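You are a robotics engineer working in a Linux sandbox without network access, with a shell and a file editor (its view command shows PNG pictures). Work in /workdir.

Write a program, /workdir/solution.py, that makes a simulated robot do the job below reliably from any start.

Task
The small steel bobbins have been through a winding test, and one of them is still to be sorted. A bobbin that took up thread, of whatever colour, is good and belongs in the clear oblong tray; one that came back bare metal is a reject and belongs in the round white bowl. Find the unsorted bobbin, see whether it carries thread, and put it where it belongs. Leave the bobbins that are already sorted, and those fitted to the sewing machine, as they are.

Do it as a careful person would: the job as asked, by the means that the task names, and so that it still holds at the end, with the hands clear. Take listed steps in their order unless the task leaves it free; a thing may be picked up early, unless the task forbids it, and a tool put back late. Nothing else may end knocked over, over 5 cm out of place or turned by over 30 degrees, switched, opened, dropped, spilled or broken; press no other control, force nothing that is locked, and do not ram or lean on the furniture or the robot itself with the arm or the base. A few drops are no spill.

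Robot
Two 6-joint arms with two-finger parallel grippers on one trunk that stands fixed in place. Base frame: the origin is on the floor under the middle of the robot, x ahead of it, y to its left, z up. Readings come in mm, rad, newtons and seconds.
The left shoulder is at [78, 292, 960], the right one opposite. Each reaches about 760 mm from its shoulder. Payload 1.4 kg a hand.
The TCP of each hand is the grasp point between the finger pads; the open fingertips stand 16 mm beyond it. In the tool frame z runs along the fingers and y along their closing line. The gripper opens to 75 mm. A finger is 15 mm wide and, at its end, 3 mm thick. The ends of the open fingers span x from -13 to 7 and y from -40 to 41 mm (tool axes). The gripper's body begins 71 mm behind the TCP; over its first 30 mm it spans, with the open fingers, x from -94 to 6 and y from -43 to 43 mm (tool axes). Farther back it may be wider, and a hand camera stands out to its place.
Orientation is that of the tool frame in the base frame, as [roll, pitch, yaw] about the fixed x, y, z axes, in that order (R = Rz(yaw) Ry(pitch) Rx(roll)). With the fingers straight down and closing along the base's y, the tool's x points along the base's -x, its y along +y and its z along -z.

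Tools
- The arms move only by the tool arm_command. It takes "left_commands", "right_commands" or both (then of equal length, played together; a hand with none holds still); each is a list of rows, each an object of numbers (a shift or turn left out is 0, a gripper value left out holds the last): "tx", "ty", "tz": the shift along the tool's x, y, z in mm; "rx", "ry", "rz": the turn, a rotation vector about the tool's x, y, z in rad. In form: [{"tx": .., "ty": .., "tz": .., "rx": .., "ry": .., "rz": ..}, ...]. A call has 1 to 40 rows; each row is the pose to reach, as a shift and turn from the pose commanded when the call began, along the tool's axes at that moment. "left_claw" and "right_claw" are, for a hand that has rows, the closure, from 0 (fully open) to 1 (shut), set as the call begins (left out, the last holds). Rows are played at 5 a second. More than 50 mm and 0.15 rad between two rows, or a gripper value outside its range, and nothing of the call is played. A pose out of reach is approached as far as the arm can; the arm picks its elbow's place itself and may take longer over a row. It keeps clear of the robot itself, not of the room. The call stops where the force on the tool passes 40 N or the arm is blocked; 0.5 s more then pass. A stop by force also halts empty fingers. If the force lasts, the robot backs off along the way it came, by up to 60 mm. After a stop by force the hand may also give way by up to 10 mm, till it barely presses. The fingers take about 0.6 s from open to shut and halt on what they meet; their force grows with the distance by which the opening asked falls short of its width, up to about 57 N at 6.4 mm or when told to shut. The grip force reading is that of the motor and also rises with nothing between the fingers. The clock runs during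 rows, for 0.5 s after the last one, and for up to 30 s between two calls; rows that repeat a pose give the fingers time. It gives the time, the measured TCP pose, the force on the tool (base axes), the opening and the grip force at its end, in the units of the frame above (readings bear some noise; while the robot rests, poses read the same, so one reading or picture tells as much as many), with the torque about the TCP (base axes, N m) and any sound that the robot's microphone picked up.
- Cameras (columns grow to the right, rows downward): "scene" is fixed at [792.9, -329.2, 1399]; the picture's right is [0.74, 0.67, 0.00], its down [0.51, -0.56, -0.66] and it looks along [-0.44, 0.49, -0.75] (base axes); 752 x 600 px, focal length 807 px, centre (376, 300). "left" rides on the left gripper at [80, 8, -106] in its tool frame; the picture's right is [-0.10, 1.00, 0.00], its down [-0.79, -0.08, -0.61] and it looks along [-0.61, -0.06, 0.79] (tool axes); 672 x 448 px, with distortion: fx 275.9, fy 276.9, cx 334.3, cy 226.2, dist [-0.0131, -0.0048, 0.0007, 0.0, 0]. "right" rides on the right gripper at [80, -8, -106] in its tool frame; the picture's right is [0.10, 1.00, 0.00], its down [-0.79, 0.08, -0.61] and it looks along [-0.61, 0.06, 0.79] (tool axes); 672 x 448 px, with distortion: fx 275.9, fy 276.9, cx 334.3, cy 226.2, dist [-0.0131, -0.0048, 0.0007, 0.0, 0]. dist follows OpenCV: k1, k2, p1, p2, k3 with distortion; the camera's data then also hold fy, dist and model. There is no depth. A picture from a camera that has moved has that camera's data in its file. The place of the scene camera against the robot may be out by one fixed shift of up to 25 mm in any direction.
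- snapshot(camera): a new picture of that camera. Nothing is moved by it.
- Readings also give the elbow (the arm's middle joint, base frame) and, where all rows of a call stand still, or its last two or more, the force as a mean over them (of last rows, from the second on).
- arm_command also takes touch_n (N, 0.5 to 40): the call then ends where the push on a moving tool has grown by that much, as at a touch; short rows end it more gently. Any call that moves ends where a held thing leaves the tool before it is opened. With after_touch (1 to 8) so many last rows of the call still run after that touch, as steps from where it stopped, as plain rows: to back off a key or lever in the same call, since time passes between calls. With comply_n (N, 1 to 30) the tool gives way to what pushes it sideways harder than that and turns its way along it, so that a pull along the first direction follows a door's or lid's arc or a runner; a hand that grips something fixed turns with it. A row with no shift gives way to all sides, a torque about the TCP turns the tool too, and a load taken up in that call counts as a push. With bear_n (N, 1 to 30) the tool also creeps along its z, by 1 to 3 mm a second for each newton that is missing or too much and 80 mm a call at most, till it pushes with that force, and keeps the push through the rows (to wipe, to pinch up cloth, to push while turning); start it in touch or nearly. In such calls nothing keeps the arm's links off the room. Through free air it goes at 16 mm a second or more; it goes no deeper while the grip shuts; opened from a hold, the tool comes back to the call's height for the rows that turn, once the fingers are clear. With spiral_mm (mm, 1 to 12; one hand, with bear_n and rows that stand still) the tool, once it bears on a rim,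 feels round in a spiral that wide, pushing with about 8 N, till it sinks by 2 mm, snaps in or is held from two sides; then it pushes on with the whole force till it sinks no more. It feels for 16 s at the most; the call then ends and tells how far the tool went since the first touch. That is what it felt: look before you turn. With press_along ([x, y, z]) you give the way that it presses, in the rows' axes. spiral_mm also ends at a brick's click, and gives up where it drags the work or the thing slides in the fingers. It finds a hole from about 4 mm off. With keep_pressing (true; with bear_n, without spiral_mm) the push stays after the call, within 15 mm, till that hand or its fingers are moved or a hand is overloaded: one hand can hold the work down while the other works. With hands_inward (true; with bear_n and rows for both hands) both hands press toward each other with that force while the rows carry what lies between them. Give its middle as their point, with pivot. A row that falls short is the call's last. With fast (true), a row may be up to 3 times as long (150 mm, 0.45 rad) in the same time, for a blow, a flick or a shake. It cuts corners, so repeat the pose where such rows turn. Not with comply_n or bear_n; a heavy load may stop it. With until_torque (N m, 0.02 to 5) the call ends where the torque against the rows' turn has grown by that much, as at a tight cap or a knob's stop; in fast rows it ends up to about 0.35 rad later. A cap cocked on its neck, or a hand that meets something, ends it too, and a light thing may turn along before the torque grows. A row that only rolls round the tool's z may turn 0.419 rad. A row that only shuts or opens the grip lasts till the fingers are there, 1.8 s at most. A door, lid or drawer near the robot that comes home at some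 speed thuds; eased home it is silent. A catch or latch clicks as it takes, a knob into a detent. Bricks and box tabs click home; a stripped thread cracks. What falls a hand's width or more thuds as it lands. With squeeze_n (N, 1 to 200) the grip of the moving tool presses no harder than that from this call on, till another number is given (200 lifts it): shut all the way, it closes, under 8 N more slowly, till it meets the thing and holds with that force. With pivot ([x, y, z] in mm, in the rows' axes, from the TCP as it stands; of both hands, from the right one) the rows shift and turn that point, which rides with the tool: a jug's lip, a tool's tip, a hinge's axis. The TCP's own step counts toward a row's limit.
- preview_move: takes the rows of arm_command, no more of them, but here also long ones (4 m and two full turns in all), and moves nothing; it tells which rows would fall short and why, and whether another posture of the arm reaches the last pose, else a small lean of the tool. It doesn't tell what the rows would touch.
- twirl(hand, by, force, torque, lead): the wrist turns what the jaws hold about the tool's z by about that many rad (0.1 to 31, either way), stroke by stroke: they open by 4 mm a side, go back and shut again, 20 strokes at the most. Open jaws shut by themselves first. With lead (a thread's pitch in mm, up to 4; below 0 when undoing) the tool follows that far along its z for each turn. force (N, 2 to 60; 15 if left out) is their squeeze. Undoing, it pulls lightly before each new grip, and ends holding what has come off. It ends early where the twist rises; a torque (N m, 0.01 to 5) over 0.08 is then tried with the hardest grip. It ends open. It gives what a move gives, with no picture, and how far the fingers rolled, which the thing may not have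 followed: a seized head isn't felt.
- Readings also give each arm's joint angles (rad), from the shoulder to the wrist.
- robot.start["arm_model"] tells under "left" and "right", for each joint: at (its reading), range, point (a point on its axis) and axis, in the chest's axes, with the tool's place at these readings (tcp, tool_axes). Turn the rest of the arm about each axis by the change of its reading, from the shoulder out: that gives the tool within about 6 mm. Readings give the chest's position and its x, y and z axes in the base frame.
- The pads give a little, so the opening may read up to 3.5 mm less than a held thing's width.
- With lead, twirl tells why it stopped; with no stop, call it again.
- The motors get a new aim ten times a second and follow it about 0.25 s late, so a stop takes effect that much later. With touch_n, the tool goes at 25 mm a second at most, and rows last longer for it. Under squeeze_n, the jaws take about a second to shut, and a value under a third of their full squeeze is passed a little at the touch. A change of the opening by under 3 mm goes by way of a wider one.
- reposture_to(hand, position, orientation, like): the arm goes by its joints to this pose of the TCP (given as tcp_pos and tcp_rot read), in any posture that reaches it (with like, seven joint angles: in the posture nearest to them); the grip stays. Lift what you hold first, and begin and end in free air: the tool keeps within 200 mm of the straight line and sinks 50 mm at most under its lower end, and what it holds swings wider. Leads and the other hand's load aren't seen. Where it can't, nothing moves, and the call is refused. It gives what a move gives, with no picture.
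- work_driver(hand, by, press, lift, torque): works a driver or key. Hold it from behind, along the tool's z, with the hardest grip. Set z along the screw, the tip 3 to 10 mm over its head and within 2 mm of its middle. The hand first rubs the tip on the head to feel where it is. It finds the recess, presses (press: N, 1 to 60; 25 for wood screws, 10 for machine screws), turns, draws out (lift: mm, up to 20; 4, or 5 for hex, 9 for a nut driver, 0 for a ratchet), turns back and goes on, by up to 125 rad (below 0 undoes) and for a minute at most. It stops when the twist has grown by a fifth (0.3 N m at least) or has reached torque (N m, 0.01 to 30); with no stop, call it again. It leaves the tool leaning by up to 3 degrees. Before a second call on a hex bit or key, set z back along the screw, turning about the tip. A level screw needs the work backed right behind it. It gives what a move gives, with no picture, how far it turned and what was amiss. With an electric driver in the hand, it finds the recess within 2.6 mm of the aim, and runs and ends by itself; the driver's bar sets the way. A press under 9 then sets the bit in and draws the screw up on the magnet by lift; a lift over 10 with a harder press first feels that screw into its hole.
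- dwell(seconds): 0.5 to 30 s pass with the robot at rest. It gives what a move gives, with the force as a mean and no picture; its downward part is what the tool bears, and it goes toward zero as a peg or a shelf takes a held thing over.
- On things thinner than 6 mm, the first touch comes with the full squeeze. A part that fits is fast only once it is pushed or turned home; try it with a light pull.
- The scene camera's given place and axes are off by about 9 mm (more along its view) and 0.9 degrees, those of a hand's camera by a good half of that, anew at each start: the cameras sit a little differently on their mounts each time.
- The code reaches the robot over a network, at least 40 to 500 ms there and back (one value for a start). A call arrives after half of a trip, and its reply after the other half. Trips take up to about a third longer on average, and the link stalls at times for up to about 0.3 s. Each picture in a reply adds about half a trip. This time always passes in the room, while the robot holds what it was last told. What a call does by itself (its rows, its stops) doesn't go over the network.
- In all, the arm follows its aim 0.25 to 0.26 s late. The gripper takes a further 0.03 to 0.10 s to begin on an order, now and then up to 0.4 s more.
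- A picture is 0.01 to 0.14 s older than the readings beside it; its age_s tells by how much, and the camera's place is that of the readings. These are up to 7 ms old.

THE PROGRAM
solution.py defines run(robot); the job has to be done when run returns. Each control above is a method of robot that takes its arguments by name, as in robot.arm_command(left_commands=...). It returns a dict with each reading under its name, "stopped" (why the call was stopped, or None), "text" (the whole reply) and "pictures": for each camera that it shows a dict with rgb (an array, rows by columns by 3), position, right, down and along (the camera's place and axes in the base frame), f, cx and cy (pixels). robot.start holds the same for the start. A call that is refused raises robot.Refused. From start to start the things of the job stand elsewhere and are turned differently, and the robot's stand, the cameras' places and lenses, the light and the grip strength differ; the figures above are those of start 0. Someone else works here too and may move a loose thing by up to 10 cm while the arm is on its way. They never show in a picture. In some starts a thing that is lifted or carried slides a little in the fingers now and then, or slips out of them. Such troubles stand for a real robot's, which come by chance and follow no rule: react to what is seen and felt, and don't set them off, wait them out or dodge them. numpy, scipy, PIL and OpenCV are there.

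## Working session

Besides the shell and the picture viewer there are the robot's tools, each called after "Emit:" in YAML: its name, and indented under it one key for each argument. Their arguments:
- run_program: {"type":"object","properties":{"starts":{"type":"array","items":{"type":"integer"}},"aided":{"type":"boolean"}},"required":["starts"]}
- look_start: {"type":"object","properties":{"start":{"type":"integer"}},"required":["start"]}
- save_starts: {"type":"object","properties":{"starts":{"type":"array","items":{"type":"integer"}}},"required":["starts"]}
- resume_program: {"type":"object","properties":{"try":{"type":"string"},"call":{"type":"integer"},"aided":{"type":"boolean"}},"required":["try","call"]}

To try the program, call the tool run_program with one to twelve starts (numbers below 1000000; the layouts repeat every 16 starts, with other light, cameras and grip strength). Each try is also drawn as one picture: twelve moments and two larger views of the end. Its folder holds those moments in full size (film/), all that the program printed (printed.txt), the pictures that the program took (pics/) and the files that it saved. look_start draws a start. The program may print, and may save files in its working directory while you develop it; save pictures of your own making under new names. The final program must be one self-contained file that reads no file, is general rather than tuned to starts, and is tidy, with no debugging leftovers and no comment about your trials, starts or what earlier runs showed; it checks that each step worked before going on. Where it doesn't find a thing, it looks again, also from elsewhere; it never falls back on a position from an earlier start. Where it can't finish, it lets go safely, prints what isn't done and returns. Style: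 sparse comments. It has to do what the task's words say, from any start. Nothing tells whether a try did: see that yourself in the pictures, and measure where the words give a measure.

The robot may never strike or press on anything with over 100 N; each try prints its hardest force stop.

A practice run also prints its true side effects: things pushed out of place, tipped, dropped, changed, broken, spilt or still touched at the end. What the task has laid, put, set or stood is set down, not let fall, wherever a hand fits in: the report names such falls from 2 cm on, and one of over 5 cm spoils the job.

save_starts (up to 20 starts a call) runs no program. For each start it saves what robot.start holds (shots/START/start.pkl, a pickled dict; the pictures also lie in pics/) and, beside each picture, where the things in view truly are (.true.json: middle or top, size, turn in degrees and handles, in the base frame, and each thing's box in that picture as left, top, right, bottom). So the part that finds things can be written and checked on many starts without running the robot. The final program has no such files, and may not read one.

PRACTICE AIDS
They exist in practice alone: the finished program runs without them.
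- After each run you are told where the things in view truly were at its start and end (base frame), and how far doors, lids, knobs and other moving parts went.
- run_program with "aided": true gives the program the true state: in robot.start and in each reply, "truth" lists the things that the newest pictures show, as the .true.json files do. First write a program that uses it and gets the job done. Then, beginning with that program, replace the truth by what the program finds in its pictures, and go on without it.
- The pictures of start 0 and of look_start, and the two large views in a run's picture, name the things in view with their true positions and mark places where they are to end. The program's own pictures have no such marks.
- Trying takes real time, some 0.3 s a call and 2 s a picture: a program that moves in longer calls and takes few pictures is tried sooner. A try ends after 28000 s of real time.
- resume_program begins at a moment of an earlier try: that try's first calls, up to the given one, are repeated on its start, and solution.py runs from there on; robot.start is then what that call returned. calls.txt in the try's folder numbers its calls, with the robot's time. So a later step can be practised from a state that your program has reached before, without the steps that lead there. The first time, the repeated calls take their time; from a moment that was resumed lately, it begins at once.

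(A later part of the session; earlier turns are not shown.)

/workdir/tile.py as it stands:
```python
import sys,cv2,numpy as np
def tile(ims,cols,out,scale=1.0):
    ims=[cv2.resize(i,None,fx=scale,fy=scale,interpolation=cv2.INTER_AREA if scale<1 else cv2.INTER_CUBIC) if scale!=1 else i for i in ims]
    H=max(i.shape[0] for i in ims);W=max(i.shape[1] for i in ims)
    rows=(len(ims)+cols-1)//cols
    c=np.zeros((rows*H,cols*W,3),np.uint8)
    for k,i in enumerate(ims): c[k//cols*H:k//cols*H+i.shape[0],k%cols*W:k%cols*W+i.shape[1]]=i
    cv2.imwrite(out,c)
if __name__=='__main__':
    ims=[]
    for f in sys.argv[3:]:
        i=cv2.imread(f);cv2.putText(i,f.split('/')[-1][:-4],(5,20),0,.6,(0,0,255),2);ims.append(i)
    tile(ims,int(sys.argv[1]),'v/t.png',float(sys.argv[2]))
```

View /workdir/v/t.png

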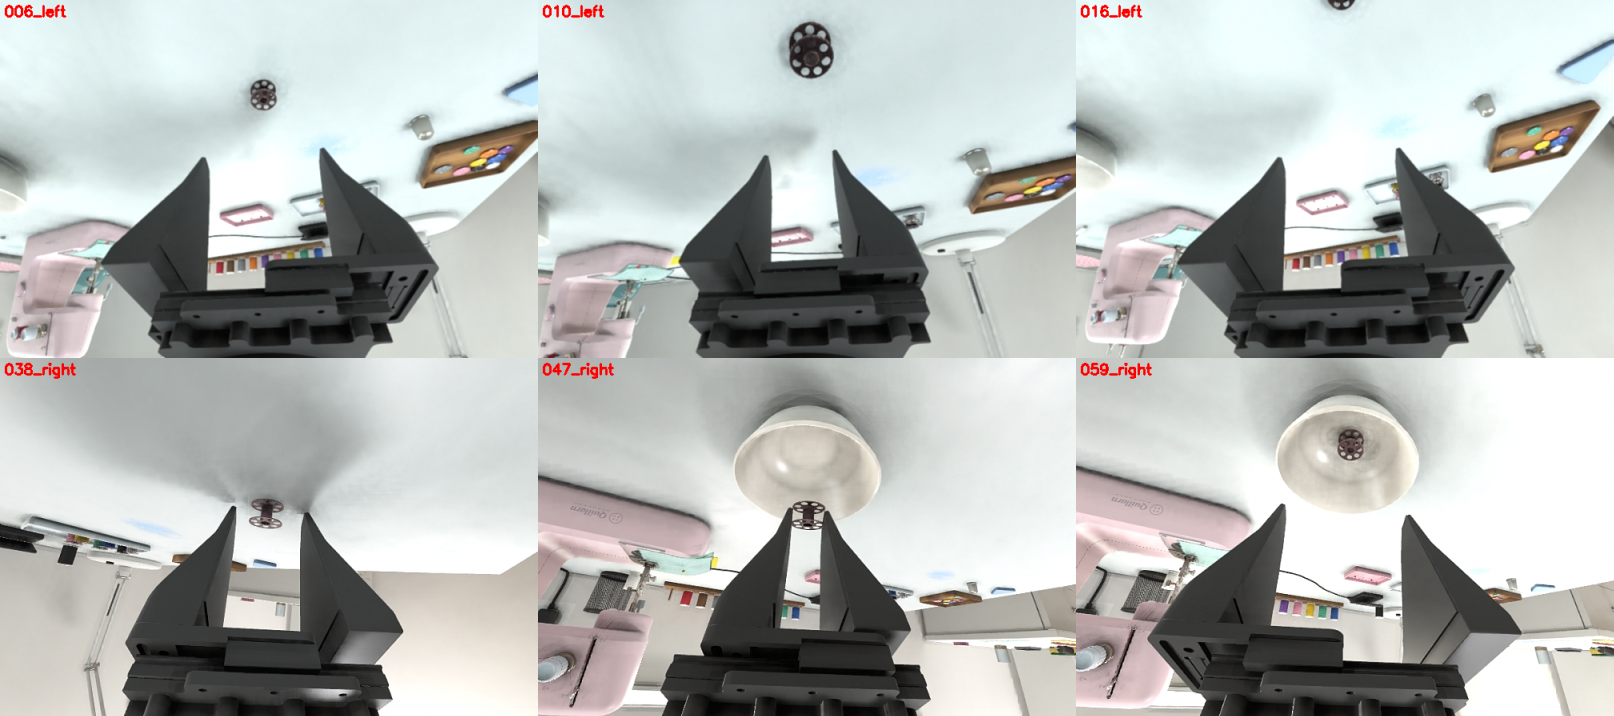

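Emit:
run_program:
  starts: [18,20,22,24,25,26,28,29,30,32]

```text
start 18: the program ran to its end; ended at 50 s after 28 calls; force stops 0; side effects: none; picture: runs/009_start18/film.png
truly, at the start (base frame, mm): empty bobbin middle [429.0, -9.0, 756.0], turned -170.0 degrees; bead bowl top [479.0, -158.0, 754.0], turned -126.0 degrees; bead bowl middle [479.0, -158.0, 771.0], turned -126.0 degrees; thread tension knob middle [616.0, -350.0, 924.0], turned to 135.0 degrees (shut 0.0, open 270.0); bobbin cover middle [634.0, -320.0, 802.0], slid to 0.0 (shut 0.0, open 34.0); marking chalk middle [598.0, 331.0, 753.0], turned -70.0 degrees; needle bar middle [670.0, -321.0, 854.0], slid to 0.1 (shut 0.0, open 15.0); dotted fabric piece middle [661.0, -286.0, 802.0]; floral fabric piece middle [662.0, -285.0, 800.0]; presser foot middle [675.0, -321.0, 820.0], slid to 0.5 (shut 0.0, open 7.0); sewing machine middle [664.0, -371.0, 879.0], turned -90.0 degrees; bobbin winder spindle middle [672.0, -432.0, 974.0], turned to -0.0 degrees (shut 0.0, open 360.0); thimble middle [600.0, 240.0, 760.0], turned -90.0 degrees; handwheel middle [666.0, -493.0, 908.0], turned to -0.0 degrees (shut 0.0, open 360.0); green sewing button middle [676.0, 304.0, 755.0], turned -32.0 degrees; purple sewing button middle [696.0, 345.0, 755.0], turned -66.0 degrees
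truly, at the end (base frame, mm): empty bobbin middle [484.0, -161.0, 760.0], turned 169.0 degrees; bead bowl top [482.0, -162.0, 754.0], turned -127.0 degrees; thread tension knob middle [616.0, -350.0, 924.0], turned to 135.0 degrees (shut 0.0, open 270.0); bead bowl middle [482.0, -162.0, 771.0], turned -127.0 degrees; start and stop button middle [621.0, -450.0, 854.0], slid to -0.0 (shut 0.0, open 2.0); marking chalk middle [598.0, 331.0, 753.0], turned -70.0 degrees; bobbin cover middle [634.0, -320.0, 802.0], slid to 0.0 (shut 0.0, open 34.0); sewing machine middle [664.0, -371.0, 879.0], turned -90.0 degrees; needle bar middle [670.0, -321.0, 854.0], slid to 0.1 (shut 0.0, open 15.0); dotted fabric piece middle [661.0, -286.0, 802.0]; floral fabric piece middle [662.0, -285.0, 800.0]; presser foot middle [675.0, -321.0, 820.0], slid to 0.5 (shut 0.0, open 7.0); lint brush middle [591.0, -566.0, 754.0], turned -82.0 degrees
truly, parts that move: thread tension knob turns from 0 (shut) to 270 (open) degrees: 135 at the start, 135 to 135 on the way, 135 at the end; bobbin cover slides from 0 (shut) to 34 (open) mm: 0 at the start, 0 to 0 on the way, 0 at the end; needle bar slides from 0 (shut) to 15 (open) mm: 0.1 at the start, 0.1 to 0.1 on the way, 0.1 at the end; presser foot slides from 0 (shut) to 7 (open) mm: 0.5 at the start, 0.5 to 0.5 on the way, 0.5 at the end; bobbin winder spindle turns from 0 (shut) to 360 (open) degrees: -0 at the start, -0 to -0 on the way, -0 at the end; handwheel turns from 0 (shut) to 360 (open) degrees: -0 at the start, -0 to -0 on the way, -0 at the end; presser foot lever turns from 0 (shut) to 75 (open) degrees: -0 at the start, -0 to -0 on the way, -0 at the end; start and stop button slides from 0 (shut) to 2 (open) mm: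 -0 at the start, -0 to -0 on the way, -0 at the end
Done.

start 20: the program ran to its end; ended at 65 s after 42 calls; force stops 0; side effects: none; picture: runs/009_start20/film.png
truly, at the start (base frame, mm): empty bobbin middle [340.0, 29.0, 756.0], turned -100.0 degrees; bead bowl top [534.0, -110.0, 754.0], turned 172.0 degrees; bead bowl middle [534.0, -110.0, 771.0], turned 172.0 degrees; thread tension knob middle [616.0, -300.0, 924.0], turned to 135.0 degrees (shut 0.0, open 270.0); spindle cap middle [617.0, -349.0, 925.0], turned -90.0 degrees; top thread bobbin middle [625.0, -349.0, 924.0], turned -90.0 degrees; thimble middle [600.0, 290.0, 760.0], turned -90.0 degrees; bobbin cover middle [634.0, -270.0, 802.0], slid to 0.0 (shut 0.0, open 34.0); needle bar middle [670.0, -271.0, 854.0], slid to 0.1 (shut 0.0, open 15.0); sewing light button middle [635.0, -392.0, 930.0], slid to -0.0 (shut 0.0, open 2.0); dotted fabric piece middle [661.0, -236.0, 802.0]; floral fabric piece middle [662.0, -235.0, 800.0]; speed switch middle [628.0, -401.0, 905.0], slid to 0.0 (shut 0.0, open 10.0); presser foot middle [675.0, -271.0, 820.0], slid to 0.5 (shut 0.0, open 7.0); start and stop button middle [621.0, -400.0, 854.0], slid to -0.0 (shut 0.0, open 2.0); bobbin winder spindle middle [672.0, -382.0, 974.0], turned to -0.0 degrees (shut 0.0, open 360.0)
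truly, at the end (base frame, mm): empty bobbin middle [546.0, -112.0, 760.0], turned -128.0 degrees; bead bowl top [538.0, -112.0, 754.0], turned 172.0 degrees; spindle cap middle [617.0, -349.0, 925.0], turned -90.0 degrees; thread tension knob middle [616.0, -300.0, 924.0], turned to 135.0 degrees (shut 0.0, open 270.0); top thread bobbin middle [625.0, -349.0, 924.0], turned -90.0 degrees; speed switch middle [628.0, -401.0, 905.0], slid to 0.0 (shut 0.0, open 10.0); sewing light button middle [635.0, -392.0, 930.0], slid to -0.0 (shut 0.0, open 2.0); start and stop button middle [621.0, -400.0, 854.0], slid to -0.0 (shut 0.0, open 2.0); marking chalk middle [598.0, 381.0, 753.0], turned -70.0 degrees; bobbin winder spindle middle [672.0, -382.0, 974.0], turned to -0.0 degrees (shut 0.0, open 360.0); bobbin cover middle [634.0, -270.0, 802.0], slid to 0.0 (shut 0.0, open 34.0); handwheel middle [666.0, -443.0, 908.0], turned to -0.0 degrees (shut 0.0, open 360.0); bead bowl middle [538.0, -112.0, 771.0], turned 172.0 degrees; sewing machine middle [664.0, -321.0, 879.0], turned -90.0 degrees; lint brush middle [591.0, -516.0, 754.0], turned -82.0 degrees; needle bar middle [670.0, -271.0, 854.0], slid to 0.1 (shut 0.0, open 15.0)
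truly, parts that move: thread tension knob turns from 0 (shut) to 270 (open) degrees: 135 at the start, 135 to 135 on the way, 135 at the end; bobbin cover slides from 0 (shut) to 34 (open) mm: 0 at the start, 0 to 0 on the way, 0 at the end; needle bar slides from 0 (shut) to 15 (open) mm: 0.1 at the start, 0.1 to 0.1 on the way, 0.1 at the end; sewing light button slides from 0 (shut) to 2 (open) mm: -0 at the start, -0 to -0 on the way, -0 at the end; speed switch slides from 0 (shut) to 10 (open) mm: 0 at the start, 0 to 0 on the way, 0 at the end; presser foot slides from 0 (shut) to 7 (open) mm: 0.5 at the start, 0.5 to 0.5 on the way, 0.5 at the end; start and stop button slides from 0 (shut) to 2 (open) mm: -0 at the start, -0 to -0 on the way, -0 at the end; bobbin winder spindle turns from 0 (shut) to 360 (open) degrees: -0 at the start, -0 to -0 on the way, -0 at the end
Done.

start 22: the program ran to its end; ended at 87 s after 60 calls; force stops 0; side effects: none; picture: runs/009_start22/film.png
truly, at the start (base frame, mm): empty bobbin middle [352.0, 151.0, 756.0], turned 149.0 degrees; bead bowl top [428.0, -192.0, 754.0], turned -52.0 degrees; bead bowl middle [428.0, -192.0, 771.0], turned -52.0 degrees; thread tension knob middle [616.0, -300.0, 924.0], turned to 135.0 degrees (shut 0.0, open 270.0); thread take-up lever middle [638.0, -283.0, 942.0], turned to 0.0 degrees (shut 0.0, open 60.0); spindle cap middle [617.0, -349.0, 925.0], turned -90.0 degrees; top thread bobbin middle [625.0, -349.0, 924.0], turned -90.0 degrees; bobbin cover middle [634.0, -270.0, 802.0], slid to 0.0 (shut 0.0, open 34.0); needle bar middle [670.0, -271.0, 854.0], slid to 0.1 (shut 0.0, open 15.0); dotted fabric piece middle [661.0, -236.0, 802.0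]; floral fabric piece middle [662.0, -235.0, 800.0]; sewing light button middle [635.0, -392.0, 930.0], slid to -0.0 (shut 0.0, open 2.0); speed switch middle [628.0, -401.0, 905.0], slid to 0.0 (shut 0.0, open 10.0); start and stop button middle [621.0, -400.0, 854.0], slid to -0.0 (shut 0.0, open 2.0); presser foot middle [675.0, -271.0, 820.0], slid to 0.5 (shut 0.0, open 7.0); sewing machine middle [664.0, -321.0, 879.0], turned -90.0 degrees
truly, at the end (base frame, mm): empty bobbin middle [435.0, -185.0, 760.0], turned -12.0 degrees; bead bowl top [434.0, -186.0, 754.0], turned -51.0 degrees; bead bowl middle [434.0, -186.0, 771.0], turned -51.0 degrees; spindle cap middle [617.0, -349.0, 925.0], turned -90.0 degrees; thread tension knob middle [616.0, -300.0, 924.0], turned to 135.0 degrees (shut 0.0, open 270.0); top thread bobbin middle [625.0, -349.0, 924.0], turned -90.0 degrees; speed switch middle [628.0, -401.0, 905.0], slid to 0.0 (shut 0.0, open 10.0); start and stop button middle [621.0, -400.0, 854.0], slid to -0.0 (shut 0.0, open 2.0); thread take-up lever middle [638.0, -283.0, 942.0], turned to 0.0 degrees (shut 0.0, open 60.0); marking chalk middle [598.0, 381.0, 753.0], turned -70.0 degrees; bobbin cover middle [634.0, -270.0, 802.0], slid to 0.0 (shut 0.0, open 34.0); sewing machine middle [664.0, -321.0, 879.0], turned -90.0 degrees; lint brush middle [591.0, -516.0, 754.0], turned -82.0 degrees; needle bar middle [670.0, -271.0, 854.0], slid to 0.1 (shut 0.0, open 15.0); presser foot middle [675.0, -271.0, 820.0], slid to 0.5 (shut 0.0, open 7.0); dotted fabric piece middle [661.0, -236.0, 802.0]
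truly, parts that move: thread tension knob turns from 0 (shut) to 270 (open) degrees: 135 at the start, 135 to 135 on the way, 135 at the end; thread take-up lever turns from 0 (shut) to 60 (open) degrees: 0 at the start, 0 to 0 on the way, 0 at the end; bobbin cover slides from 0 (shut) to 34 (open) mm: 0 at the start, 0 to 0 on the way, 0 at the end; needle bar slides from 0 (shut) to 15 (open) mm: 0.1 at the start, 0.1 to 0.1 on the way, 0.1 at the end; sewing light button slides from 0 (shut) to 2 (open) mm: -0 at the start, -0 to -0 on the way, -0 at the end; speed switch slides from 0 (shut) to 10 (open) mm: 0 at the start, 0 to 0 on the way, 0 at the end; start and stop button slides from 0 (shut) to 2 (open) mm: -0 at the start, -0 to -0 on the way, -0 at the end; presser foot slides from 0 (shut) to 7 (open) mm: 0.5 at the start, 0.5 to 0.5 on the way, 0.5 at the end
Looking again: the fingers missed the bobbin | Done.

start 24: the program ran to its end; ended at 82 s after 42 calls; force stops 0; side effects: none; picture: runs/009_start24/film.png
truly, at the start (base frame, mm): empty bobbin middle [481.0, 141.0, 756.0], turned 12.0 degrees; bead bowl top [437.0, -167.0, 754.0], turned 72.0 degrees; bead bowl middle [437.0, -167.0, 771.0], turned 72.0 degrees; thimble middle [600.0, 290.0, 760.0], turned -90.0 degrees; thread tension knob middle [616.0, -300.0, 924.0], turned to 135.0 degrees (shut 0.0, open 270.0); thread take-up lever middle [638.0, -283.0, 942.0], turned to 0.0 degrees (shut 0.0, open 60.0); marking chalk middle [598.0, 381.0, 753.0], turned -70.0 degrees; spindle cap middle [617.0, -349.0, 925.0], turned -90.0 degrees; bobbin cover middle [634.0, -270.0, 802.0], slid to 0.0 (shut 0.0, open 34.0); top thread bobbin middle [625.0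, -349.0, 924.0], turned -90.0 degrees; dotted fabric piece middle [661.0, -236.0, 802.0]; floral fabric piece middle [662.0, -235.0, 800.0]; needle bar middle [670.0, -271.0, 854.0], slid to 0.1 (shut 0.0, open 15.0); presser foot middle [675.0, -271.0, 820.0], slid to 0.5 (shut 0.0, open 7.0); green sewing button middle [676.0, 354.0, 755.0], turned -32.0 degrees; bobbin of yellow thread middle [729.0, 171.0, 760.0], turned -42.0 degrees
truly, at the end (base frame, mm): empty bobbin middle [438.0, -161.0, 760.0], turned -19.0 degrees; bead bowl top [437.0, -164.0, 754.0], turned 72.0 degrees; bead bowl middle [437.0, -164.0, 771.0], turned 72.0 degrees; spindle cap middle [617.0, -349.0, 925.0], turned -90.0 degrees; thread tension knob middle [616.0, -300.0, 924.0], turned to 135.0 degrees (shut 0.0, open 270.0); top thread bobbin middle [625.0, -349.0, 924.0], turned -90.0 degrees; speed switch middle [628.0, -401.0, 905.0], slid to 0.0 (shut 0.0, open 10.0); start and stop button middle [621.0, -400.0, 854.0], slid to -0.0 (shut 0.0, open 2.0); marking chalk middle [598.0, 381.0, 753.0], turned -70.0 degrees; thimble middle [600.0, 290.0, 760.0], turned -90.0 degrees; bobbin winder spindle middle [672.0, -382.0, 974.0], turned to -0.0 degrees (shut 0.0, open 360.0); bobbin cover middle [634.0, -270.0, 802.0], slid to 0.0 (shut 0.0, open 34.0); sewing machine middle [664.0, -321.0, 879.0], turned -90.0 degrees; lint brush middle [591.0, -516.0, 754.0], turned -82.0 degrees; needle bar middle [670.0, -271.0, 854.0], slid to 0.1 (shut 0.0, open 15.0); presser foot middle [675.0, -271.0, 820.0], slid to 0.5 (shut 0.0, open 7.0)
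truly, parts that move: thread tension knob turns from 0 (shut) to 270 (open) degrees: 135 at the start, 135 to 135 on the way, 135 at the end; thread take-up lever turns from 0 (shut) to 60 (open) degrees: 0 at the start, 0 to 0 on the way, 0 at the end; bobbin cover slides from 0 (shut) to 34 (open) mm: 0 at the start, 0 to 0 on the way, 0 at the end; needle bar slides from 0 (shut) to 15 (open) mm: 0.1 at the start, 0.1 to 0.1 on the way, 0.1 at the end; presser foot slides from 0 (shut) to 7 (open) mm: 0.5 at the start, 0.5 to 0.5 on the way, 0.5 at the end; speed switch slides from 0 (shut) to 10 (open) mm: 0 at the start, 0 to 0 on the way, 0 at the end; sewing light button slides from 0 (shut) to 2 (open) mm: -0 at the start, -0 to -0 on the way, -0 at the end; start and stop button slides from 0 (shut) to 2 (open) mm: -0 at the start, -0 to -0 on the way, -0 at the end
Looking again: the bobbin is no longer where it was | Done.

start 25: the program ran to its end; ended at 54 s after 31 calls; force stops 0; side effects: none; picture: runs/009_start25/film.png
truly, at the start (base frame, mm): empty bobbin middle [495.0, 60.0, 756.0], turned -64.0 degrees; bead bowl top [428.0, -225.0, 754.0], turned 132.0 degrees; bead bowl middle [428.0, -225.0, 771.0], turned 132.0 degrees; thread tension knob middle [666.0, -350.0, 924.0], turned to 135.0 degrees (shut 0.0, open 270.0); marking chalk middle [648.0, 331.0, 753.0], turned -70.0 degrees; spindle cap middle [667.0, -399.0, 925.0], turned -90.0 degrees; top thread bobbin middle [675.0, -399.0, 924.0], turned -90.0 degrees; bobbin cover middle [684.0, -320.0, 802.0], slid to 0.0 (shut 0.0, open 34.0); thimble middle [650.0, 240.0, 760.0], turned -90.0 degrees; needle bar middle [720.0, -321.0, 854.0], slid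 to 0.1 (shut 0.0, open 15.0); dotted fabric piece middle [711.0, -286.0, 802.0]; sewing light button middle [684.0, -442.0, 930.0], slid to -0.0 (shut 0.0, open 2.0); floral fabric piece middle [712.0, -285.0, 800.0]; speed switch middle [678.0, -451.0, 905.0], slid to 0.0 (shut 0.0, open 10.0); start and stop button middle [671.0, -450.0, 854.0], slid to -0.0 (shut 0.0, open 2.0); presser foot middle [725.0, -321.0, 820.0], slid to 0.5 (shut 0.0, open 7.0)
truly, at the end (base frame, mm): empty bobbin middle [431.0, -226.0, 760.0], turned -92.0 degrees; bead bowl top [428.0, -225.0, 754.0], turned 132.0 degrees; bead bowl middle [428.0, -225.0, 771.0], turned 132.0 degrees; thread tension knob middle [666.0, -350.0, 924.0], turned to 135.0 degrees (shut 0.0, open 270.0); spindle cap middle [667.0, -399.0, 925.0], turned -90.0 degrees; top thread bobbin middle [675.0, -399.0, 924.0], turned -90.0 degrees; sewing light button middle [684.0, -442.0, 930.0], slid to -0.0 (shut 0.0, open 2.0); start and stop button middle [671.0, -450.0, 854.0], slid to -0.0 (shut 0.0, open 2.0); bobbin cover middle [684.0, -320.0, 802.0], slid to 0.0 (shut 0.0, open 34.0)
truly, parts that move: thread tension knob turns from 0 (shut) to 270 (open) degrees: 135 at the start, 135 to 135 on the way, 135 at the end; bobbin cover slides from 0 (shut) to 34 (open) mm: 0 at the start, 0 to 0 on the way, 0 at the end; needle bar slides from 0 (shut) to 15 (open) mm: 0.1 at the start, 0.1 to 0.1 on the way, 0.1 at the end; sewing light button slides from 0 (shut) to 2 (open) mm: -0 at the start, -0 to -0 on the way, -0 at the end; speed switch slides from 0 (shut) to 10 (open) mm: 0 at the start, 0 to 0 on the way, 0 at the end; start and stop button slides from 0 (shut) to 2 (open) mm: -0 at the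 start, -0 to -0 on the way, -0 at the end; presser foot slides from 0 (shut) to 7 (open) mm: 0.5 at the start, 0.5 to 0.5 on the way, 0.5 at the end; presser foot lever turns from 0 (shut) to 75 (open) degrees: -0 at the start, -0 to -0 on the way, -0 at the end
Done.

start 26: the program ran to its end; ended at 95 s after 57 calls; force stops 0; side effects: none; picture: runs/009_start26/film.png
truly, at the start (base frame, mm): empty bobbin middle [519.0, 250.0, 756.0], turned 81.0 degrees; bead bowl top [569.0, -121.0, 754.0], turned -132.0 degrees; bead bowl middle [569.0, -121.0, 771.0], turned -132.0 degrees; thread tension knob middle [666.0, -250.0, 924.0], turned to 135.0 degrees (shut 0.0, open 270.0); spindle cap middle [667.0, -299.0, 925.0], turned -90.0 degrees; top thread bobbin middle [675.0, -299.0, 924.0], turned -90.0 degrees; bobbin cover middle [684.0, -220.0, 802.0], slid to 0.0 (shut 0.0, open 34.0); dotted fabric piece middle [711.0, -186.0, 802.0]; floral fabric piece middle [712.0, -185.0, 800.0]; needle bar middle [720.0, -221.0, 854.0], slid to 0.1 (shut 0.0, open 15.0); sewing light button middle [685.0, -342.0, 930.0], slid to -0.0 (shut 0.0, open 2.0); speed switch middle [678.0, -351.0, 905.0], slid to 0.0 (shut 0.0, open 10.0); start and stop button middle [671.0, -350.0, 854.0], slid to -0.0 (shut 0.0, open 2.0); presser foot middle [725.0, -221.0, 820.0], slid to 0.5 (shut 0.0, open 7.0)
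truly, at the end (base frame, mm): empty bobbin middle [578.0, -124.0, 760.0], turned 33.0 degrees; bead bowl top [574.0, -125.0, 754.0], turned -132.0 degrees; thread tension knob middle [666.0, -250.0, 924.0], turned to 135.0 degrees (shut 0.0, open 270.0); start and stop button middle [671.0, -350.0, 854.0], slid to -0.0 (shut 0.0, open 2.0); bead bowl middle [574.0, -125.0, 771.0], turned -132.0 degrees; thimble middle [650.0, 340.0, 760.0], turned -90.0 degrees; marking chalk middle [648.0, 431.0, 753.0], turned -70.0 degrees; lint brush middle [641.0, -466.0, 754.0], turned -82.0 degrees; handwheel middle [716.0, -393.0, 908.0], turned to -0.0 degrees (shut 0.0, open 360.0)
truly, parts that move: thread tension knob turns from 0 (shut) to 270 (open) degrees: 135 at the start, 135 to 135 on the way, 135 at the end; bobbin cover slides from 0 (shut) to 34 (open) mm: 0 at the start, 0 to 0 on the way, 0 at the end; needle bar slides from 0 (shut) to 15 (open) mm: 0.1 at the start, 0.1 to 0.1 on the way, 0.1 at the end; sewing light button slides from 0 (shut) to 2 (open) mm: -0 at the start, -0 to -0 on the way, -0 at the end; speed switch slides from 0 (shut) to 10 (open) mm: 0 at the start, 0 to 0 on the way, 0 at the end; start and stop button slides from 0 (shut) to 2 (open) mm: -0 at the start, -0 to -0 on the way, -0 at the end; presser foot slides from 0 (shut) to 7 (open) mm: 0.5 at the start, 0.5 to 0.5 on the way, 0.5 at the end; thread take-up lever turns from 0 (shut) to 60 (open) degrees: 0 at the start, 0 to 0 on the way, 0 at the end
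Done.

start 28: the program ran to its end; ended at 51 s after 29 calls; force stops 0; side effects: none; picture: runs/009_start28/film.png
truly, at the start (base frame, mm): empty bobbin middle [472.0, 2.0, 756.0], turned 129.0 degrees; bead bowl top [407.0, -148.0, 754.0], turned 77.0 degrees; bead bowl middle [407.0, -148.0, 771.0], turned 77.0 degrees; thread tension knob middle [666.0, -350.0, 924.0], turned to 135.0 degrees (shut 0.0, open 270.0); spindle cap middle [667.0, -399.0, 925.0], turned -90.0 degrees; top thread bobbin middle [675.0, -399.0, 924.0], turned -90.0 degrees; thimble middle [650.0, 240.0, 760.0], turned -90.0 degrees; bobbin cover middle [684.0, -320.0, 802.0], slid to 0.0 (shut 0.0, open 34.0); sewing light button middle [684.0, -442.0, 930.0], slid to -0.0 (shut 0.0, open 2.0); needle bar middle [720.0, -321.0, 854.0], slid to 0.1 (shut 0.0, open 15.0); speed switch middle [678.0, -451.0, 905.0], slid to 0.0 (shut 0.0, open 10.0); dotted fabric piece middle [711.0, -286.0, 802.0]; floral fabric piece middle [712.0, -285.0, 800.0]; start and stop button middle [671.0, -450.0, 854.0], slid to -0.0 (shut 0.0, open 2.0); presser foot middle [725.0, -321.0, 820.0], slid to 0.5 (shut 0.0, open 7.0); sewing machine middle [714.0, -371.0, 879.0], turned -90.0 degrees
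truly, at the end (base frame, mm): empty bobbin middle [413.0, -150.0, 760.0], turned 117.0 degrees; bead bowl top [410.0, -152.0, 754.0], turned 77.0 degrees; bead bowl middle [410.0, -152.0, 771.0], turned 77.0 degrees; thread tension knob middle [666.0, -350.0, 924.0], turned to 135.0 degrees (shut 0.0, open 270.0); spindle cap middle [667.0, -399.0, 925.0], turned -90.0 degrees; top thread bobbin middle [675.0, -399.0, 924.0], turned -90.0 degrees; speed switch middle [678.0, -451.0, 905.0], slid to 0.0 (shut 0.0, open 10.0); sewing light button middle [684.0, -442.0, 930.0], slid to -0.0 (shut 0.0, open 2.0); start and stop button middle [671.0, -450.0, 854.0], slid to -0.0 (shut 0.0, open 2.0); marking chalk middle [648.0, 331.0, 753.0], turned -70.0 degrees; bobbin cover middle [684.0, -320.0, 802.0], slid to 0.0 (shut 0.0, open 34.0)
truly, parts that move: thread tension knob turns from 0 (shut) to 270 (open) degrees: 135 at the start, 135 to 135 on the way, 135 at the end; bobbin cover slides from 0 (shut) to 34 (open) mm: 0 at the start, 0 to 0 on the way, 0 at the end; sewing light button slides from 0 (shut) to 2 (open) mm: -0 at the start, -0 to -0 on the way, -0 at the end; needle bar slides from 0 (shut) to 15 (open) mm: 0.1 at the start, 0.1 to 0.1 on the way, 0.1 at the end; speed switch slides from 0 (shut) to 10 (open) mm: 0 at the start, 0 to 0 on the way, 0 at the end; start and stop button slides from 0 (shut) to 2 (open) mm: -0 at the start, -0 to -0 on the way, -0 at the end; presser foot slides from 0 (shut) to 7 (open) mm: 0.5 at the start, 0.5 to 0.5 on the way, 0.5 at the end; presser foot lever turns from 0 (shut) to 75 (open) degrees: -0 at the start, -0 to -0 on the way, -0 at the end
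Done.

start 29: the program ran to its end; ended at 55 s after 29 calls; force stops 0; side effects: none; picture: runs/009_start29/film.png
truly, at the start (base frame, mm): empty bobbin middle [508.0, 197.0, 756.0], turned 99.0 degrees; bead bowl top [444.0, 44.0, 754.0], turned 44.0 degrees; bead bowl middle [444.0, 44.0, 771.0], turned 44.0 degrees; thimble middle [650.0, 340.0, 760.0], turned -90.0 degrees; marking chalk middle [648.0, 431.0, 753.0], turned -70.0 degrees; button tray middle [750.0, 410.0, 757.0], turned -90.0 degrees; bobbin of yellow thread middle [779.0, 221.0, 760.0], turned -42.0 degrees
truly, at the end (base frame, mm): empty bobbin middle [443.0, 38.0, 760.0], turned 79.0 degrees; bead bowl top [442.0, 40.0, 754.0], turned 44.0 degrees; bead bowl middle [442.0, 40.0, 771.0], turned 44.0 degrees; sewing light button middle [685.0, -342.0, 930.0], slid to -0.0 (shut 0.0, open 2.0); start and stop button middle [671.0, -350.0, 854.0], slid to -0.0 (shut 0.0, open 2.0); lint brush middle [641.0, -466.0, 754.0], turned -82.0 degrees
truly, parts that move: thread tension knob turns from 0 (shut) to 270 (open) degrees: 135 at the start, 135 to 135 on the way, 135 at the end; start and stop button slides from 0 (shut) to 2 (open) mm: -0 at the start, -0 to -0 on the way, -0 at the end; thread take-up lever turns from 0 (shut) to 60 (open) degrees: 0 at the start, 0 to 0 on the way, 0 at the end; bobbin cover slides from 0 (shut) to 34 (open) mm: 0 at the start, 0 to 0 on the way, 0 at the end; needle bar slides from 0 (shut) to 15 (open) mm: 0.1 at the start, 0.1 to 0.1 on the way, 0.1 at the end; presser foot slides from 0 (shut) to 7 (open) mm: 0.5 at the start, 0.5 to 0.5 on the way, 0.5 at the end; presser foot lever turns from 0 (shut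) to 75 (open) degrees: -0 at the start, -0 to -0 on the way, -0 at the end; sewing light button slides from 0 (shut) to 2 (open) mm: -0 at the start, -0 to -0 on the way, -0 at the end
Done.

start 30: the program ran to its end; ended at 73 s after 39 calls; force stops 0; side effects: none; picture: runs/009_start30/film.png
truly, at the start (base frame, mm): empty bobbin middle [429.0, 50.0, 756.0], turned 85.0 degrees; bead bowl top [521.0, -26.0, 754.0], turned 179.0 degrees; bead bowl middle [521.0, -26.0, 771.0], turned 179.0 degrees; thread tension knob middle [666.0, -300.0, 924.0], turned to 135.0 degrees (shut 0.0, open 270.0); spindle cap middle [667.0, -349.0, 925.0], turned -90.0 degrees; top thread bobbin middle [675.0, -349.0, 924.0], turned -90.0 degrees; bobbin cover middle [684.0, -270.0, 802.0], slid to 0.0 (shut 0.0, open 34.0); dotted fabric piece middle [711.0, -236.0, 802.0]; needle bar middle [720.0, -271.0, 854.0], slid to 0.1 (shut 0.0, open 15.0); sewing light button middle [685.0, -392.0, 930.0], slid to -0.0 (shut 0.0, open 2.0); speed switch middle [678.0, -401.0, 905.0], slid to 0.0 (shut 0.0, open 10.0); start and stop button middle [671.0, -400.0, 854.0], slid to -0.0 (shut 0.0, open 2.0); presser foot middle [725.0, -271.0, 820.0], slid to 0.5 (shut 0.0, open 7.0); sewing machine middle [714.0, -321.0, 879.0], turned -90.0 degrees; presser foot lever middle [758.0, -273.0, 859.0], turned to -0.0 degrees (shut 0.0, open 75.0); bobbin winder spindle middle [722.0, -382.0, 974.0], turned to -0.0 degrees (shut 0.0, open 360.0)
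truly, at the end (base frame, mm): empty bobbin middle [522.0, -24.0, 760.0], turned 60.0 degrees; bead bowl top [520.0, -24.0, 754.0], turned 179.0 degrees; spindle cap middle [667.0, -349.0, 925.0], turned -90.0 degrees; thread tension knob middle [666.0, -300.0, 924.0], turned to 135.0 degrees (shut 0.0, open 270.0); top thread bobbin middle [675.0, -349.0, 924.0], turned -90.0 degrees; speed switch middle [678.0, -401.0, 905.0], slid to 0.0 (shut 0.0, open 10.0); start and stop button middle [671.0, -400.0, 854.0], slid to -0.0 (shut 0.0, open 2.0)
truly, parts that move: thread tension knob turns from 0 (shut) to 270 (open) degrees: 135 at the start, 135 to 135 on the way, 135 at the end; bobbin cover slides from 0 (shut) to 34 (open) mm: 0 at the start, 0 to 0 on the way, 0 at the end; needle bar slides from 0 (shut) to 15 (open) mm: 0.1 at the start, 0.1 to 0.1 on the way, 0.1 at the end; sewing light button slides from 0 (shut) to 2 (open) mm: -0 at the start, -0 to -0 on the way, -0 at the end; speed switch slides from 0 (shut) to 10 (open) mm: 0 at the start, 0 to 0 on the way, 0 at the end; start and stop button slides from 0 (shut) to 2 (open) mm: -0 at the start, -0 to -0 on the way, -0 at the end; presser foot slides from 0 (shut) to 7 (open) mm: 0.5 at the start, 0.5 to 0.5 on the way, 0.5 at the end; presser foot lever turns from 0 (shut) to 75 (open) degrees: -0 at the start, -0 to -0 on the way, -0 at the end
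Looking again: the bobbin is no longer where it was | Done.

start 32: the program ran to its end; ended at 51 s after 32 calls; force stops 0; side effects: none; picture: runs/009_start32/film.png
truly, at the start (base frame, mm): empty bobbin middle [428.0, 101.0, 756.0], turned -45.0 degrees; bead bowl top [576.0, -81.0, 754.0], turned 51.0 degrees; bead bowl middle [576.0, -81.0, 771.0], turned 51.0 degrees; thread tension knob middle [666.0, -300.0, 924.0], turned to 135.0 degrees (shut 0.0, open 270.0); spindle cap middle [667.0, -349.0, 925.0], turned -90.0 degrees; top thread bobbin middle [675.0, -349.0, 924.0], turned -90.0 degrees; bobbin cover middle [684.0, -270.0, 802.0], slid to 0.0 (shut 0.0, open 34.0); needle bar middle [720.0, -271.0, 854.0], slid to 0.1 (shut 0.0, open 15.0); dotted fabric piece middle [711.0, -236.0, 802.0]; floral fabric piece middle [712.0, -235.0, 800.0]; sewing light button middle [685.0, -392.0, 930.0], slid to -0.0 (shut 0.0, open 2.0); speed switch middle [678.0, -401.0, 905.0], slid to 0.0 (shut 0.0, open 10.0); start and stop button middle [671.0, -400.0, 854.0], slid to -0.0 (shut 0.0, open 2.0); sewing machine middle [714.0, -321.0, 879.0], turned -90.0 degrees; bobbin winder spindle middle [722.0, -382.0, 974.0], turned to -0.0 degrees (shut 0.0, open 360.0); presser foot lever middle [758.0, -273.0, 859.0], turned to -0.0 degrees (shut 0.0, open 75.0)
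truly, at the end (base frame, mm): empty bobbin middle [580.0, -84.0, 760.0], turned -76.0 degrees; bead bowl top [578.0, -83.0, 754.0], turned 51.0 degrees; thread tension knob middle [666.0, -300.0, 924.0], turned to 135.0 degrees (shut 0.0, open 270.0); top thread bobbin middle [675.0, -349.0, 924.0], turned -90.0 degrees; start and stop button middle [671.0, -400.0, 854.0], slid to -0.0 (shut 0.0, open 2.0)
truly, parts that move: thread tension knob turns from 0 (shut) to 270 (open) degrees: 135 at the start, 135 to 135 on the way, 135 at the end; bobbin cover slides from 0 (shut) to 34 (open) mm: 0 at the start, 0 to 0 on the way, 0 at the end; needle bar slides from 0 (shut) to 15 (open) mm: 0.1 at the start, 0.1 to 0.1 on the way, 0.1 at the end; sewing light button slides from 0 (shut) to 2 (open) mm: -0 at the start, -0 to -0 on the way, -0 at the end; speed switch slides from 0 (shut) to 10 (open) mm: 0 at the start, 0 to 0 on the way, 0 at the end; start and stop button slides from 0 (shut) to 2 (open) mm: -0 at the start, -0 to -0 on the way, -0 at the end; bobbin winder spindle turns from 0 (shut) to 360 (open) degrees: -0 at the start, -0 to -0 on the way, -0 at the end; presser foot lever turns from 0 (shut) to 75 (open) degrees: -0 at the start, -0 to -0 on the way, -0 at the end
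Done.
```

```bash
cd /workdir; cut -c1-130 runs/009_start22/full.txt | head -34; echo ...; for s in 22 26 18 25 29; do echo == $s; awk '/^rim/{p=1} p' runs/009_start$s/full.txt | cut -c1-110 | grep -v snap | head -20; done
```

```text
   fit loose_bobbin [335.1 123.6 756.1] [0.024 0.004 1.   ] 0.84 3.45
  #1 l t5.9 pos[269.2, 359.7, 967.4] F[2.6, -0.1, -0.1] o75.1 g0.0 
  #2 r t9.4 pos[332.1, 117.4, 871.7] F[-3.6, -5.9, -0.7] o74.8 g0.0 
  #3 snap right
   fit loose_bobbin [348.7 161.8 759.8] [ 0.024 -0.011  1.   ] 0.81 3.45
  #4 r t11.9 pos[347.2, 158.4, 834.3] F[-3.1, -6.5, 0.4] o74.8 g0.0 
  #5 snap right
   fit track [346.9 161.  759.9] [ 0.016 -0.03   0.999] 0.84 3.45
  #6 r t14.9 pos[347.5, 158.3, 834.5] F[-1.3, -2.4, 0.5] o41.9 g0.0 
  #7 r t16.3 pos[348.3, 162.2, 793.5] F[0.7, 0.8, 1.3] o41.9 g0.0 
  #8 r t17.2 pos[343.3, 154.8, 779.6] F[4.9, 7.0, 0.3] o41.9 g0.1 
  #9 r t18.2 pos[346.0, 158.5, 791.9] F[-1.4, -1.7, 0.4] o41.9 g0.0 
  #10 snap right
   fit track [346.5 158.7 762.3] [ 0.018 -0.018  1.   ] 0.75 3.45
evidence -0.9980279218113886
  #11 r t20.5 pos[346.0, 159.8, 784.4] F[0.7, 1.6, 1.5] o41.9 g0.0 
  #12 r t21.4 pos[344.8, 157.6, 776.6] F[1.6, 3.0, 1.0] o41.9 g0.0 
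  #13 snap right
   fit track [346.2 156.8 762.7] [ 0.025 -0.017  1.   ] 0.66 3.45
miss [ 0.  -3.  -0.1]
  #14 r t23.0 pos[344.7, 157.0, 775.5] F[5.2, 8.1, 1.7] o41.9 g0.1 
  #15 r t24.0 pos[345.8, 156.1, 775.5] F[3.1, 5.9, 1.2] o41.9 g0.1 
  #16 r t24.9 pos[345.5, 156.0, 775.6] F[3.8, 5.7, 0.8] o41.9 g0.0 
  #17 snap right
   fit track [346.6 154.8 763.7] [ 0.035 -0.01   0.999] 0.65 3.45
miss [-0.4 -3.7  1.8]
  #18 r t26.6 pos[344.5, 153.4, 775.5] F[3.6, 6.0, -1.0] o41.9 g0.0 
  #19 r t27.5 pos[344.0, 151.0, 775.5] F[3.9, 5.6, -2.0] o41.9 g0.2 
  #20 r t28.5 pos[343.6, 149.7, 775.4] F[-0.8, -0.1, -0.8] o41.9 g0.1 
  #21 snap right
   fit track [347.6 153.9 764. ] [ 0.026 -0.003  1.   ] 0.64 3.45
miss [2.6 1.8 2.3]
  #22 r t31.2 pos[340.8, 144.6, 775.2] F[-3.8, -6.0, -0.3] o0.0 g15.5 stopped in row 1 (right hand): the held thing left the tool;
Looking again: the fingers missed the bobbin
...
== 22
rim [ 427.  -191.2  791.6] [ 0.005 -0.04   0.999]
  #43 r t65.6 pos[422.3, -192.8, 833.9] F[-3.5, -1.3, 0.6] o19.5 g17.7 
rim [ 426.  -189.   790.8] [-0.009 -0.037  0.999]
  #45 r t68.0 pos[431.5, -187.4, 784.7] F[0.7, -0.5, 1.9] o19.4 g17.9 
  #46 r t68.9 pos[425.3, -188.2, 779.9] F[1.1, -0.2, 0.3] o19.4 g17.5 
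  #47 r t69.9 pos[426.6, -187.7, 778.4] F[-2.0, -1.3, 2.9] o19.4 g17.5 
   lower [ 0.2 -0.1  5.2]
  #48 r t70.8 pos[428.0, -187.0, 778.2] F[0.4, -0.4, 4.5] o19.4 g18.1 
   lower [1.6 0.6 5. ]
  #49 r t71.8 pos[428.4, -186.8, 775.9] F[-0.6, -0.5, 5.1] o19.4 g17.7 
   lower [2.  0.8 2.7]
  #50 r t72.8 pos[429.3, -186.4, 775.1] F[-0.8, 0.1, 7.7] o19.4 g18.4 
   lower [2.9 1.2 1.9]
  #51 r t73.7 pos[430.0, -186.4, 773.1] F[-1.7, -1.0, 8.6] o19.5 g18.0 
   lower [ 3.6  1.2 -0.1]
  #52 r t74.7 pos[430.4, -186.2, 771.3] F[-1.8, -1.2, 10.9] o19.5 g17.9 
   lower [ 4.   1.4 -1.9]
  #53 r t75.8 pos[430.8, -186.0, 770.8] F[-0.4, -0.8, 13.5] o19.5 g17.8 
   lower [ 4.4  1.6 -2.4]
  #54 r t77.5 pos[434.4, -185.9, 771.1] F[-1.7, -1.5, 11.5] o31.2 g0.0 
== 26
rim [ 568.4 -125.3  789.3] [-0.027  0.008  1.   ]
  #42 r t73.5 pos[561.0, -125.8, 817.8] F[6.6, 3.2, -1.9] o19.4 g19.6 
rim [ 570.9 -122.2  790. ] [0.026 0.033 0.999]
  #44 r t75.9 pos[572.5, -122.5, 795.1] F[-7.4, -3.2, 1.1] o19.4 g19.5 
  #45 r t77.2 pos[575.6, -122.5, 785.7] F[-0.7, 0.6, 2.2] o19.4 g19.4 
  #46 r t78.2 pos[569.3, -124.5, 775.9] F[0.0, 0.7, 0.3] o19.4 g19.2 
   lower [-0.5 -1.   3.9]
  #47 r t79.2 pos[570.7, -123.6, 775.3] F[-3.7, -1.3, 2.2] o19.4 g19.3 
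   lower [ 0.9 -0.1  3.3]
  #48 r t80.3 pos[572.2, -123.2, 773.2] F[-1.0, 0.7, 1.5] o19.4 g19.8 
   lower [2.4 0.3 1.2]
  #49 r t81.3 pos[572.4, -122.7, 771.1] F[3.9, 1.4, 3.1] o19.3 g19.5 
   lower [ 2.6  0.8 -0.9]
  #50 r t82.3 pos[573.2, -122.7, 770.7] F[1.8, 0.2, 3.6] o19.3 g19.1 
   lower [ 3.4  0.8 -1.3]
  #51 r t84.2 pos[575.2, -121.2, 771.0] F[2.3, 1.0, 3.2] o31.3 g0.1 
  #52 r t85.6 pos[581.9, -118.6, 791.3] F[-13.3, -4.8, 0.9] o31.3 g0.2 
  #53 r t87.3 pos[575.9, -120.8, 834.2] F[-0.3, 0.1, -1.7] o31.3 g0.1 
  #54 r t88.3 pos[570.0, -122.7, 843.2] F[7.2, 2.5, -0.2] o75.1 g0.0 
in bowl 0.6299649582914725 [ 6.5  0.8 -1.3]
== 18
rim [ 479.  -158.2  790.2] [-0.017  0.01   1.   ]
  #16 r t30.5 pos[476.0, -157.5, 836.7] F[-3.7, -1.1, 0.8] o19.4 g16.5 
rim [ 479.4 -158.8  788.1] [-0.049 -0.008  0.999]
  #18 r t33.1 pos[481.5, -157.3, 776.9] F[0.7, 0.1, 2.0] o19.4 g15.9 
  #19 r t34.2 pos[481.3, -158.6, 772.7] F[0.7, 0.4, 1.1] o19.4 g15.9 
   lower [ 0.1 -0.1  2.8]
  #20 r t35.4 pos[482.9, -158.1, 770.7] F[2.5, 2.8, 2.2] o19.4 g16.0 
   lower [1.7 0.4 0.8]
  #21 r t36.5 pos[484.0, -158.1, 770.2] F[0.1, 1.3, 5.0] o19.4 g16.1 
   lower [2.8 0.4 0.3]
  #22 r t38.9 pos[484.1, -157.3, 771.1] F[0.1, 0.7, 0.8] o31.2 g0.1 
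  #23 r t40.4 pos[488.3, -156.4, 783.8] F[-3.3, -0.3, -1.2] o31.2 g0.1 
  #24 r t42.1 pos[484.3, -157.4, 837.0] F[1.5, 0.6, -2.3] o31.2 g0.0 
  #25 r t43.3 pos[477.4, -159.2, 843.4] F[3.9, 2.4, -0.9] o74.8 g0.1 
in bowl 0.6785910423523173 [ 5.3  1.3 -1.3]
  #27 r t46.5 pos[477.6, -159.8, 870.4] F[-0.8, -0.4, -2.0] o74.8 g0.1 
  #28 r t49.6 pos[272.8, -359.6, 969.7] F[0.4, 1.2, -0.5] o74.8 g0.0 
Done.
== 25
rim [ 427.3 -226.2  786.6] [-0.005  0.022  1.   ]
  #18 r t34.1 pos[424.2, -227.3, 823.9] F[3.8, 0.3, -0.5] o19.4 g16.0 
rim [ 427.5 -224.8  786.4] [0.002 0.026 1.   ]
  #20 r t36.9 pos[429.8, -225.4, 784.7] F[-0.5, -0.2, 1.4] o19.4 g16.5 
  #21 r t38.0 pos[429.0, -225.4, 776.8] F[0.3, -0.6, 1.5] o19.4 g15.9 
  #22 r t39.1 pos[428.5, -225.4, 773.0] F[0.0, -1.0, 1.0] o19.4 g16.7 
   lower [1.1 0.3 4.1]
  #23 r t40.3 pos[427.1, -225.7, 769.2] F[-0.3, -0.4, 1.6] o19.4 g16.1 
   lower [-0.3  0.   0.3]
  #24 r t41.4 pos[429.6, -225.3, 768.4] F[-0.6, 0.1, 4.2] o19.4 g16.1 
   lower [ 2.2  0.4 -0.5]
  #25 r t43.8 pos[430.0, -225.7, 768.8] F[0.1, 0.3, 0.2] o31.5 g0.0 
  #26 r t45.2 pos[430.5, -225.9, 779.0] F[3.0, 0.7, -4.0] o31.5 g0.0 
  #27 r t46.9 pos[430.1, -226.2, 836.8] F[0.4, 0.2, -3.5] o31.5 g0.0 
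  #28 r t48.1 pos[429.8, -225.1, 844.5] F[3.6, 0.1, -0.8] o75.0 g0.1 
in bowl 0.6854906450962711 [ 3.5 -0.7 -0.5]
  #30 r t51.3 pos[424.2, -226.2, 874.4] F[0.1, 0.1, -3.0] o75.0 g0.0 
  #31 r t53.9 pos[269.8, -357.6, 967.3] F[1.1, 0.7, -1.1] o75.0 g0.0 
Done.
== 29
rim [441.4  33.  795.1] [-0.007  0.017  1.   ]
  #16 l t33.3 pos[439.8, 37.5, 827.6] F[6.1, -3.4, -1.1] o19.4 g16.8 
rim [441.1  33.7 795.5] [-0.037  0.037  0.999]
  #18 l t36.0 pos[446.4, 28.3, 799.8] F[0.6, -0.4, 2.5] o19.4 g16.8 
  #19 l t37.4 pos[441.5, 31.8, 785.4] F[3.1, -1.4, 0.7] o19.4 g17.1 
  #20 l t38.6 pos[441.8, 32.3, 780.7] F[0.1, -0.1, 1.2] o19.4 g16.8 
   lower [-0.6 -0.2  3.4]
  #21 l t39.8 pos[441.5, 32.3, 776.3] F[-0.5, 0.6, 1.8] o19.4 g16.6 
   lower [-0.9 -0.2 -1. ]
  #22 l t41.1 pos[442.4, 32.0, 775.9] F[-2.9, 0.3, 2.7] o19.4 g17.0 
   lower [-0.  -0.5 -1.4]
  #23 l t43.1 pos[444.0, 31.0, 776.1] F[-0.5, 1.6, 3.0] o31.7 g0.1 
  #24 l t44.6 pos[448.1, 29.0, 792.2] F[-4.1, 2.7, 0.9] o31.7 g0.1 
  #25 l t46.4 pos[444.9, 31.4, 841.4] F[1.0, -0.2, -2.3] o31.7 g0.1 
  #26 l t47.6 pos[441.9, 33.9, 850.5] F[3.1, -2.6, -0.3] o75.0 g0.0 
in bowl 0.7421468055247391 [ 2.8 -2.3 -1. ]
  #28 l t50.9 pos[439.1, 36.1, 870.3] F[-0.7, 0.7, -2.2] o75.0 g0.0 
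  #29 l t54.5 pos[269.1, 358.3, 964.8] F[0.2, -0.4, -2.9] o75.0 g0.0 
Done.
```

```bash
cd /workdir; sed -n 34,62p runs/009_start22/full.txt | cut -c1-130; ls runs/009_start22/pics | grep png | tr '\n' ' '; sed -n 25,32p runs/009_start22/calls.txt | cut -c1-300; P=runs/009_start22/pics; python3 tile.py 3 0.8 $(ls $P/*right.png | sed -n 4,9p)
```

```text
Looking again: the fingers missed the bobbin
  #23 r t33.1 pos[340.5, 144.2, 775.3] F[-2.8, -3.5, 0.0] o42.6 g0.1 
  #24 r t34.1 pos[342.8, 148.2, 790.2] F[-6.2, -9.6, 0.4] o42.6 g0.1 
  #25 r t36.0 pos[341.0, 144.6, 858.3] F[-0.5, -0.1, -3.0] o42.6 g0.0 
  #26 r t37.8 pos[341.4, 145.3, 862.1] F[-0.8, -1.2, -2.4] o75.1 g0.2 
  #27 snap right
   fit loose_bobbin [376.1 198.5 761.2] [ 0.024 -0.018  1.   ] 0.77 3.45
  #28 r t40.6 pos[366.4, 182.6, 875.8] F[-4.2, -5.8, -1.1] o75.1 g0.3 
  #29 snap right
   fit loose_bobbin [374.3 199.  760.8] [ 0.014 -0.02   1.   ] 0.81 3.45
  #30 r t43.1 pos[372.7, 194.7, 836.0] F[-5.0, -7.8, 0.2] o75.1 g0.1 
  #31 snap right
   fit track [373.1 198.  762.1] [ 0.024 -0.029  0.999] 0.81 3.45
  #32 r t47.4 pos[373.1, 195.4, 834.6] F[-3.2, -3.7, -0.8] o42.2 g0.0 
  #33 r t48.8 pos[371.0, 194.6, 799.3] F[0.5, 1.0, 1.3] o42.2 g0.0 
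  #34 r t49.7 pos[370.7, 195.3, 793.3] F[0.6, 0.3, 1.3] o42.2 g0.0 
  #35 snap right
   fit track [372.4 196.5 762.7] [ 0.023 -0.026  0.999] 0.74 3.45
evidence -1.3054611373461822
  #36 r t52.6 pos[369.3, 192.1, 776.7] F[-0.4, 0.5, 2.6] o42.2 g0.0 
  #37 snap right
   fit track [372.9 194.6 762.9] [ 0.023 -0.022  0.999] 0.67 3.45
miss [ 1.  -1.6 -0.2]
  #38 r t55.9 pos[368.3, 193.7, 776.0] F[-1.2, -3.5, 1.7] o19.6 g18.4 
  #39 r t57.1 pos[372.5, 199.1, 797.3] F[-7.6, -12.5, 0.5] o19.6 g19.1 
  #40 r t58.6 pos[370.2, 195.2, 840.5] F[-1.1, -1.7, -1.6] o19.6 g18.8 
  #41 r t63.8 pos[408.4, -223.5, 836.7] F[5.7, 2.3, -1.0] o19.5 g18.2 
  #42 snap right
rim [ 427.  -191.2  791.6] [ 0.005 -0.04   0.999]
000_left.png 000_right.png 000_scene.png 004_right.png 007_right.png 013_right.png 016_right.png 021_right.png 026_right.png 033_right.png 036_right.png 038_right.png 043_right.png 046_right.png 053_right.png 055_right.png 072_right.png 25 36.0 s arm_command
26 37.8 s arm_command
27 37.9 s snapshot
28 40.6 s arm_command
29 40.7 s snapshot
30 43.1 s arm_command
31 43.1 s snapshot
32 47.4 s arm_command
```

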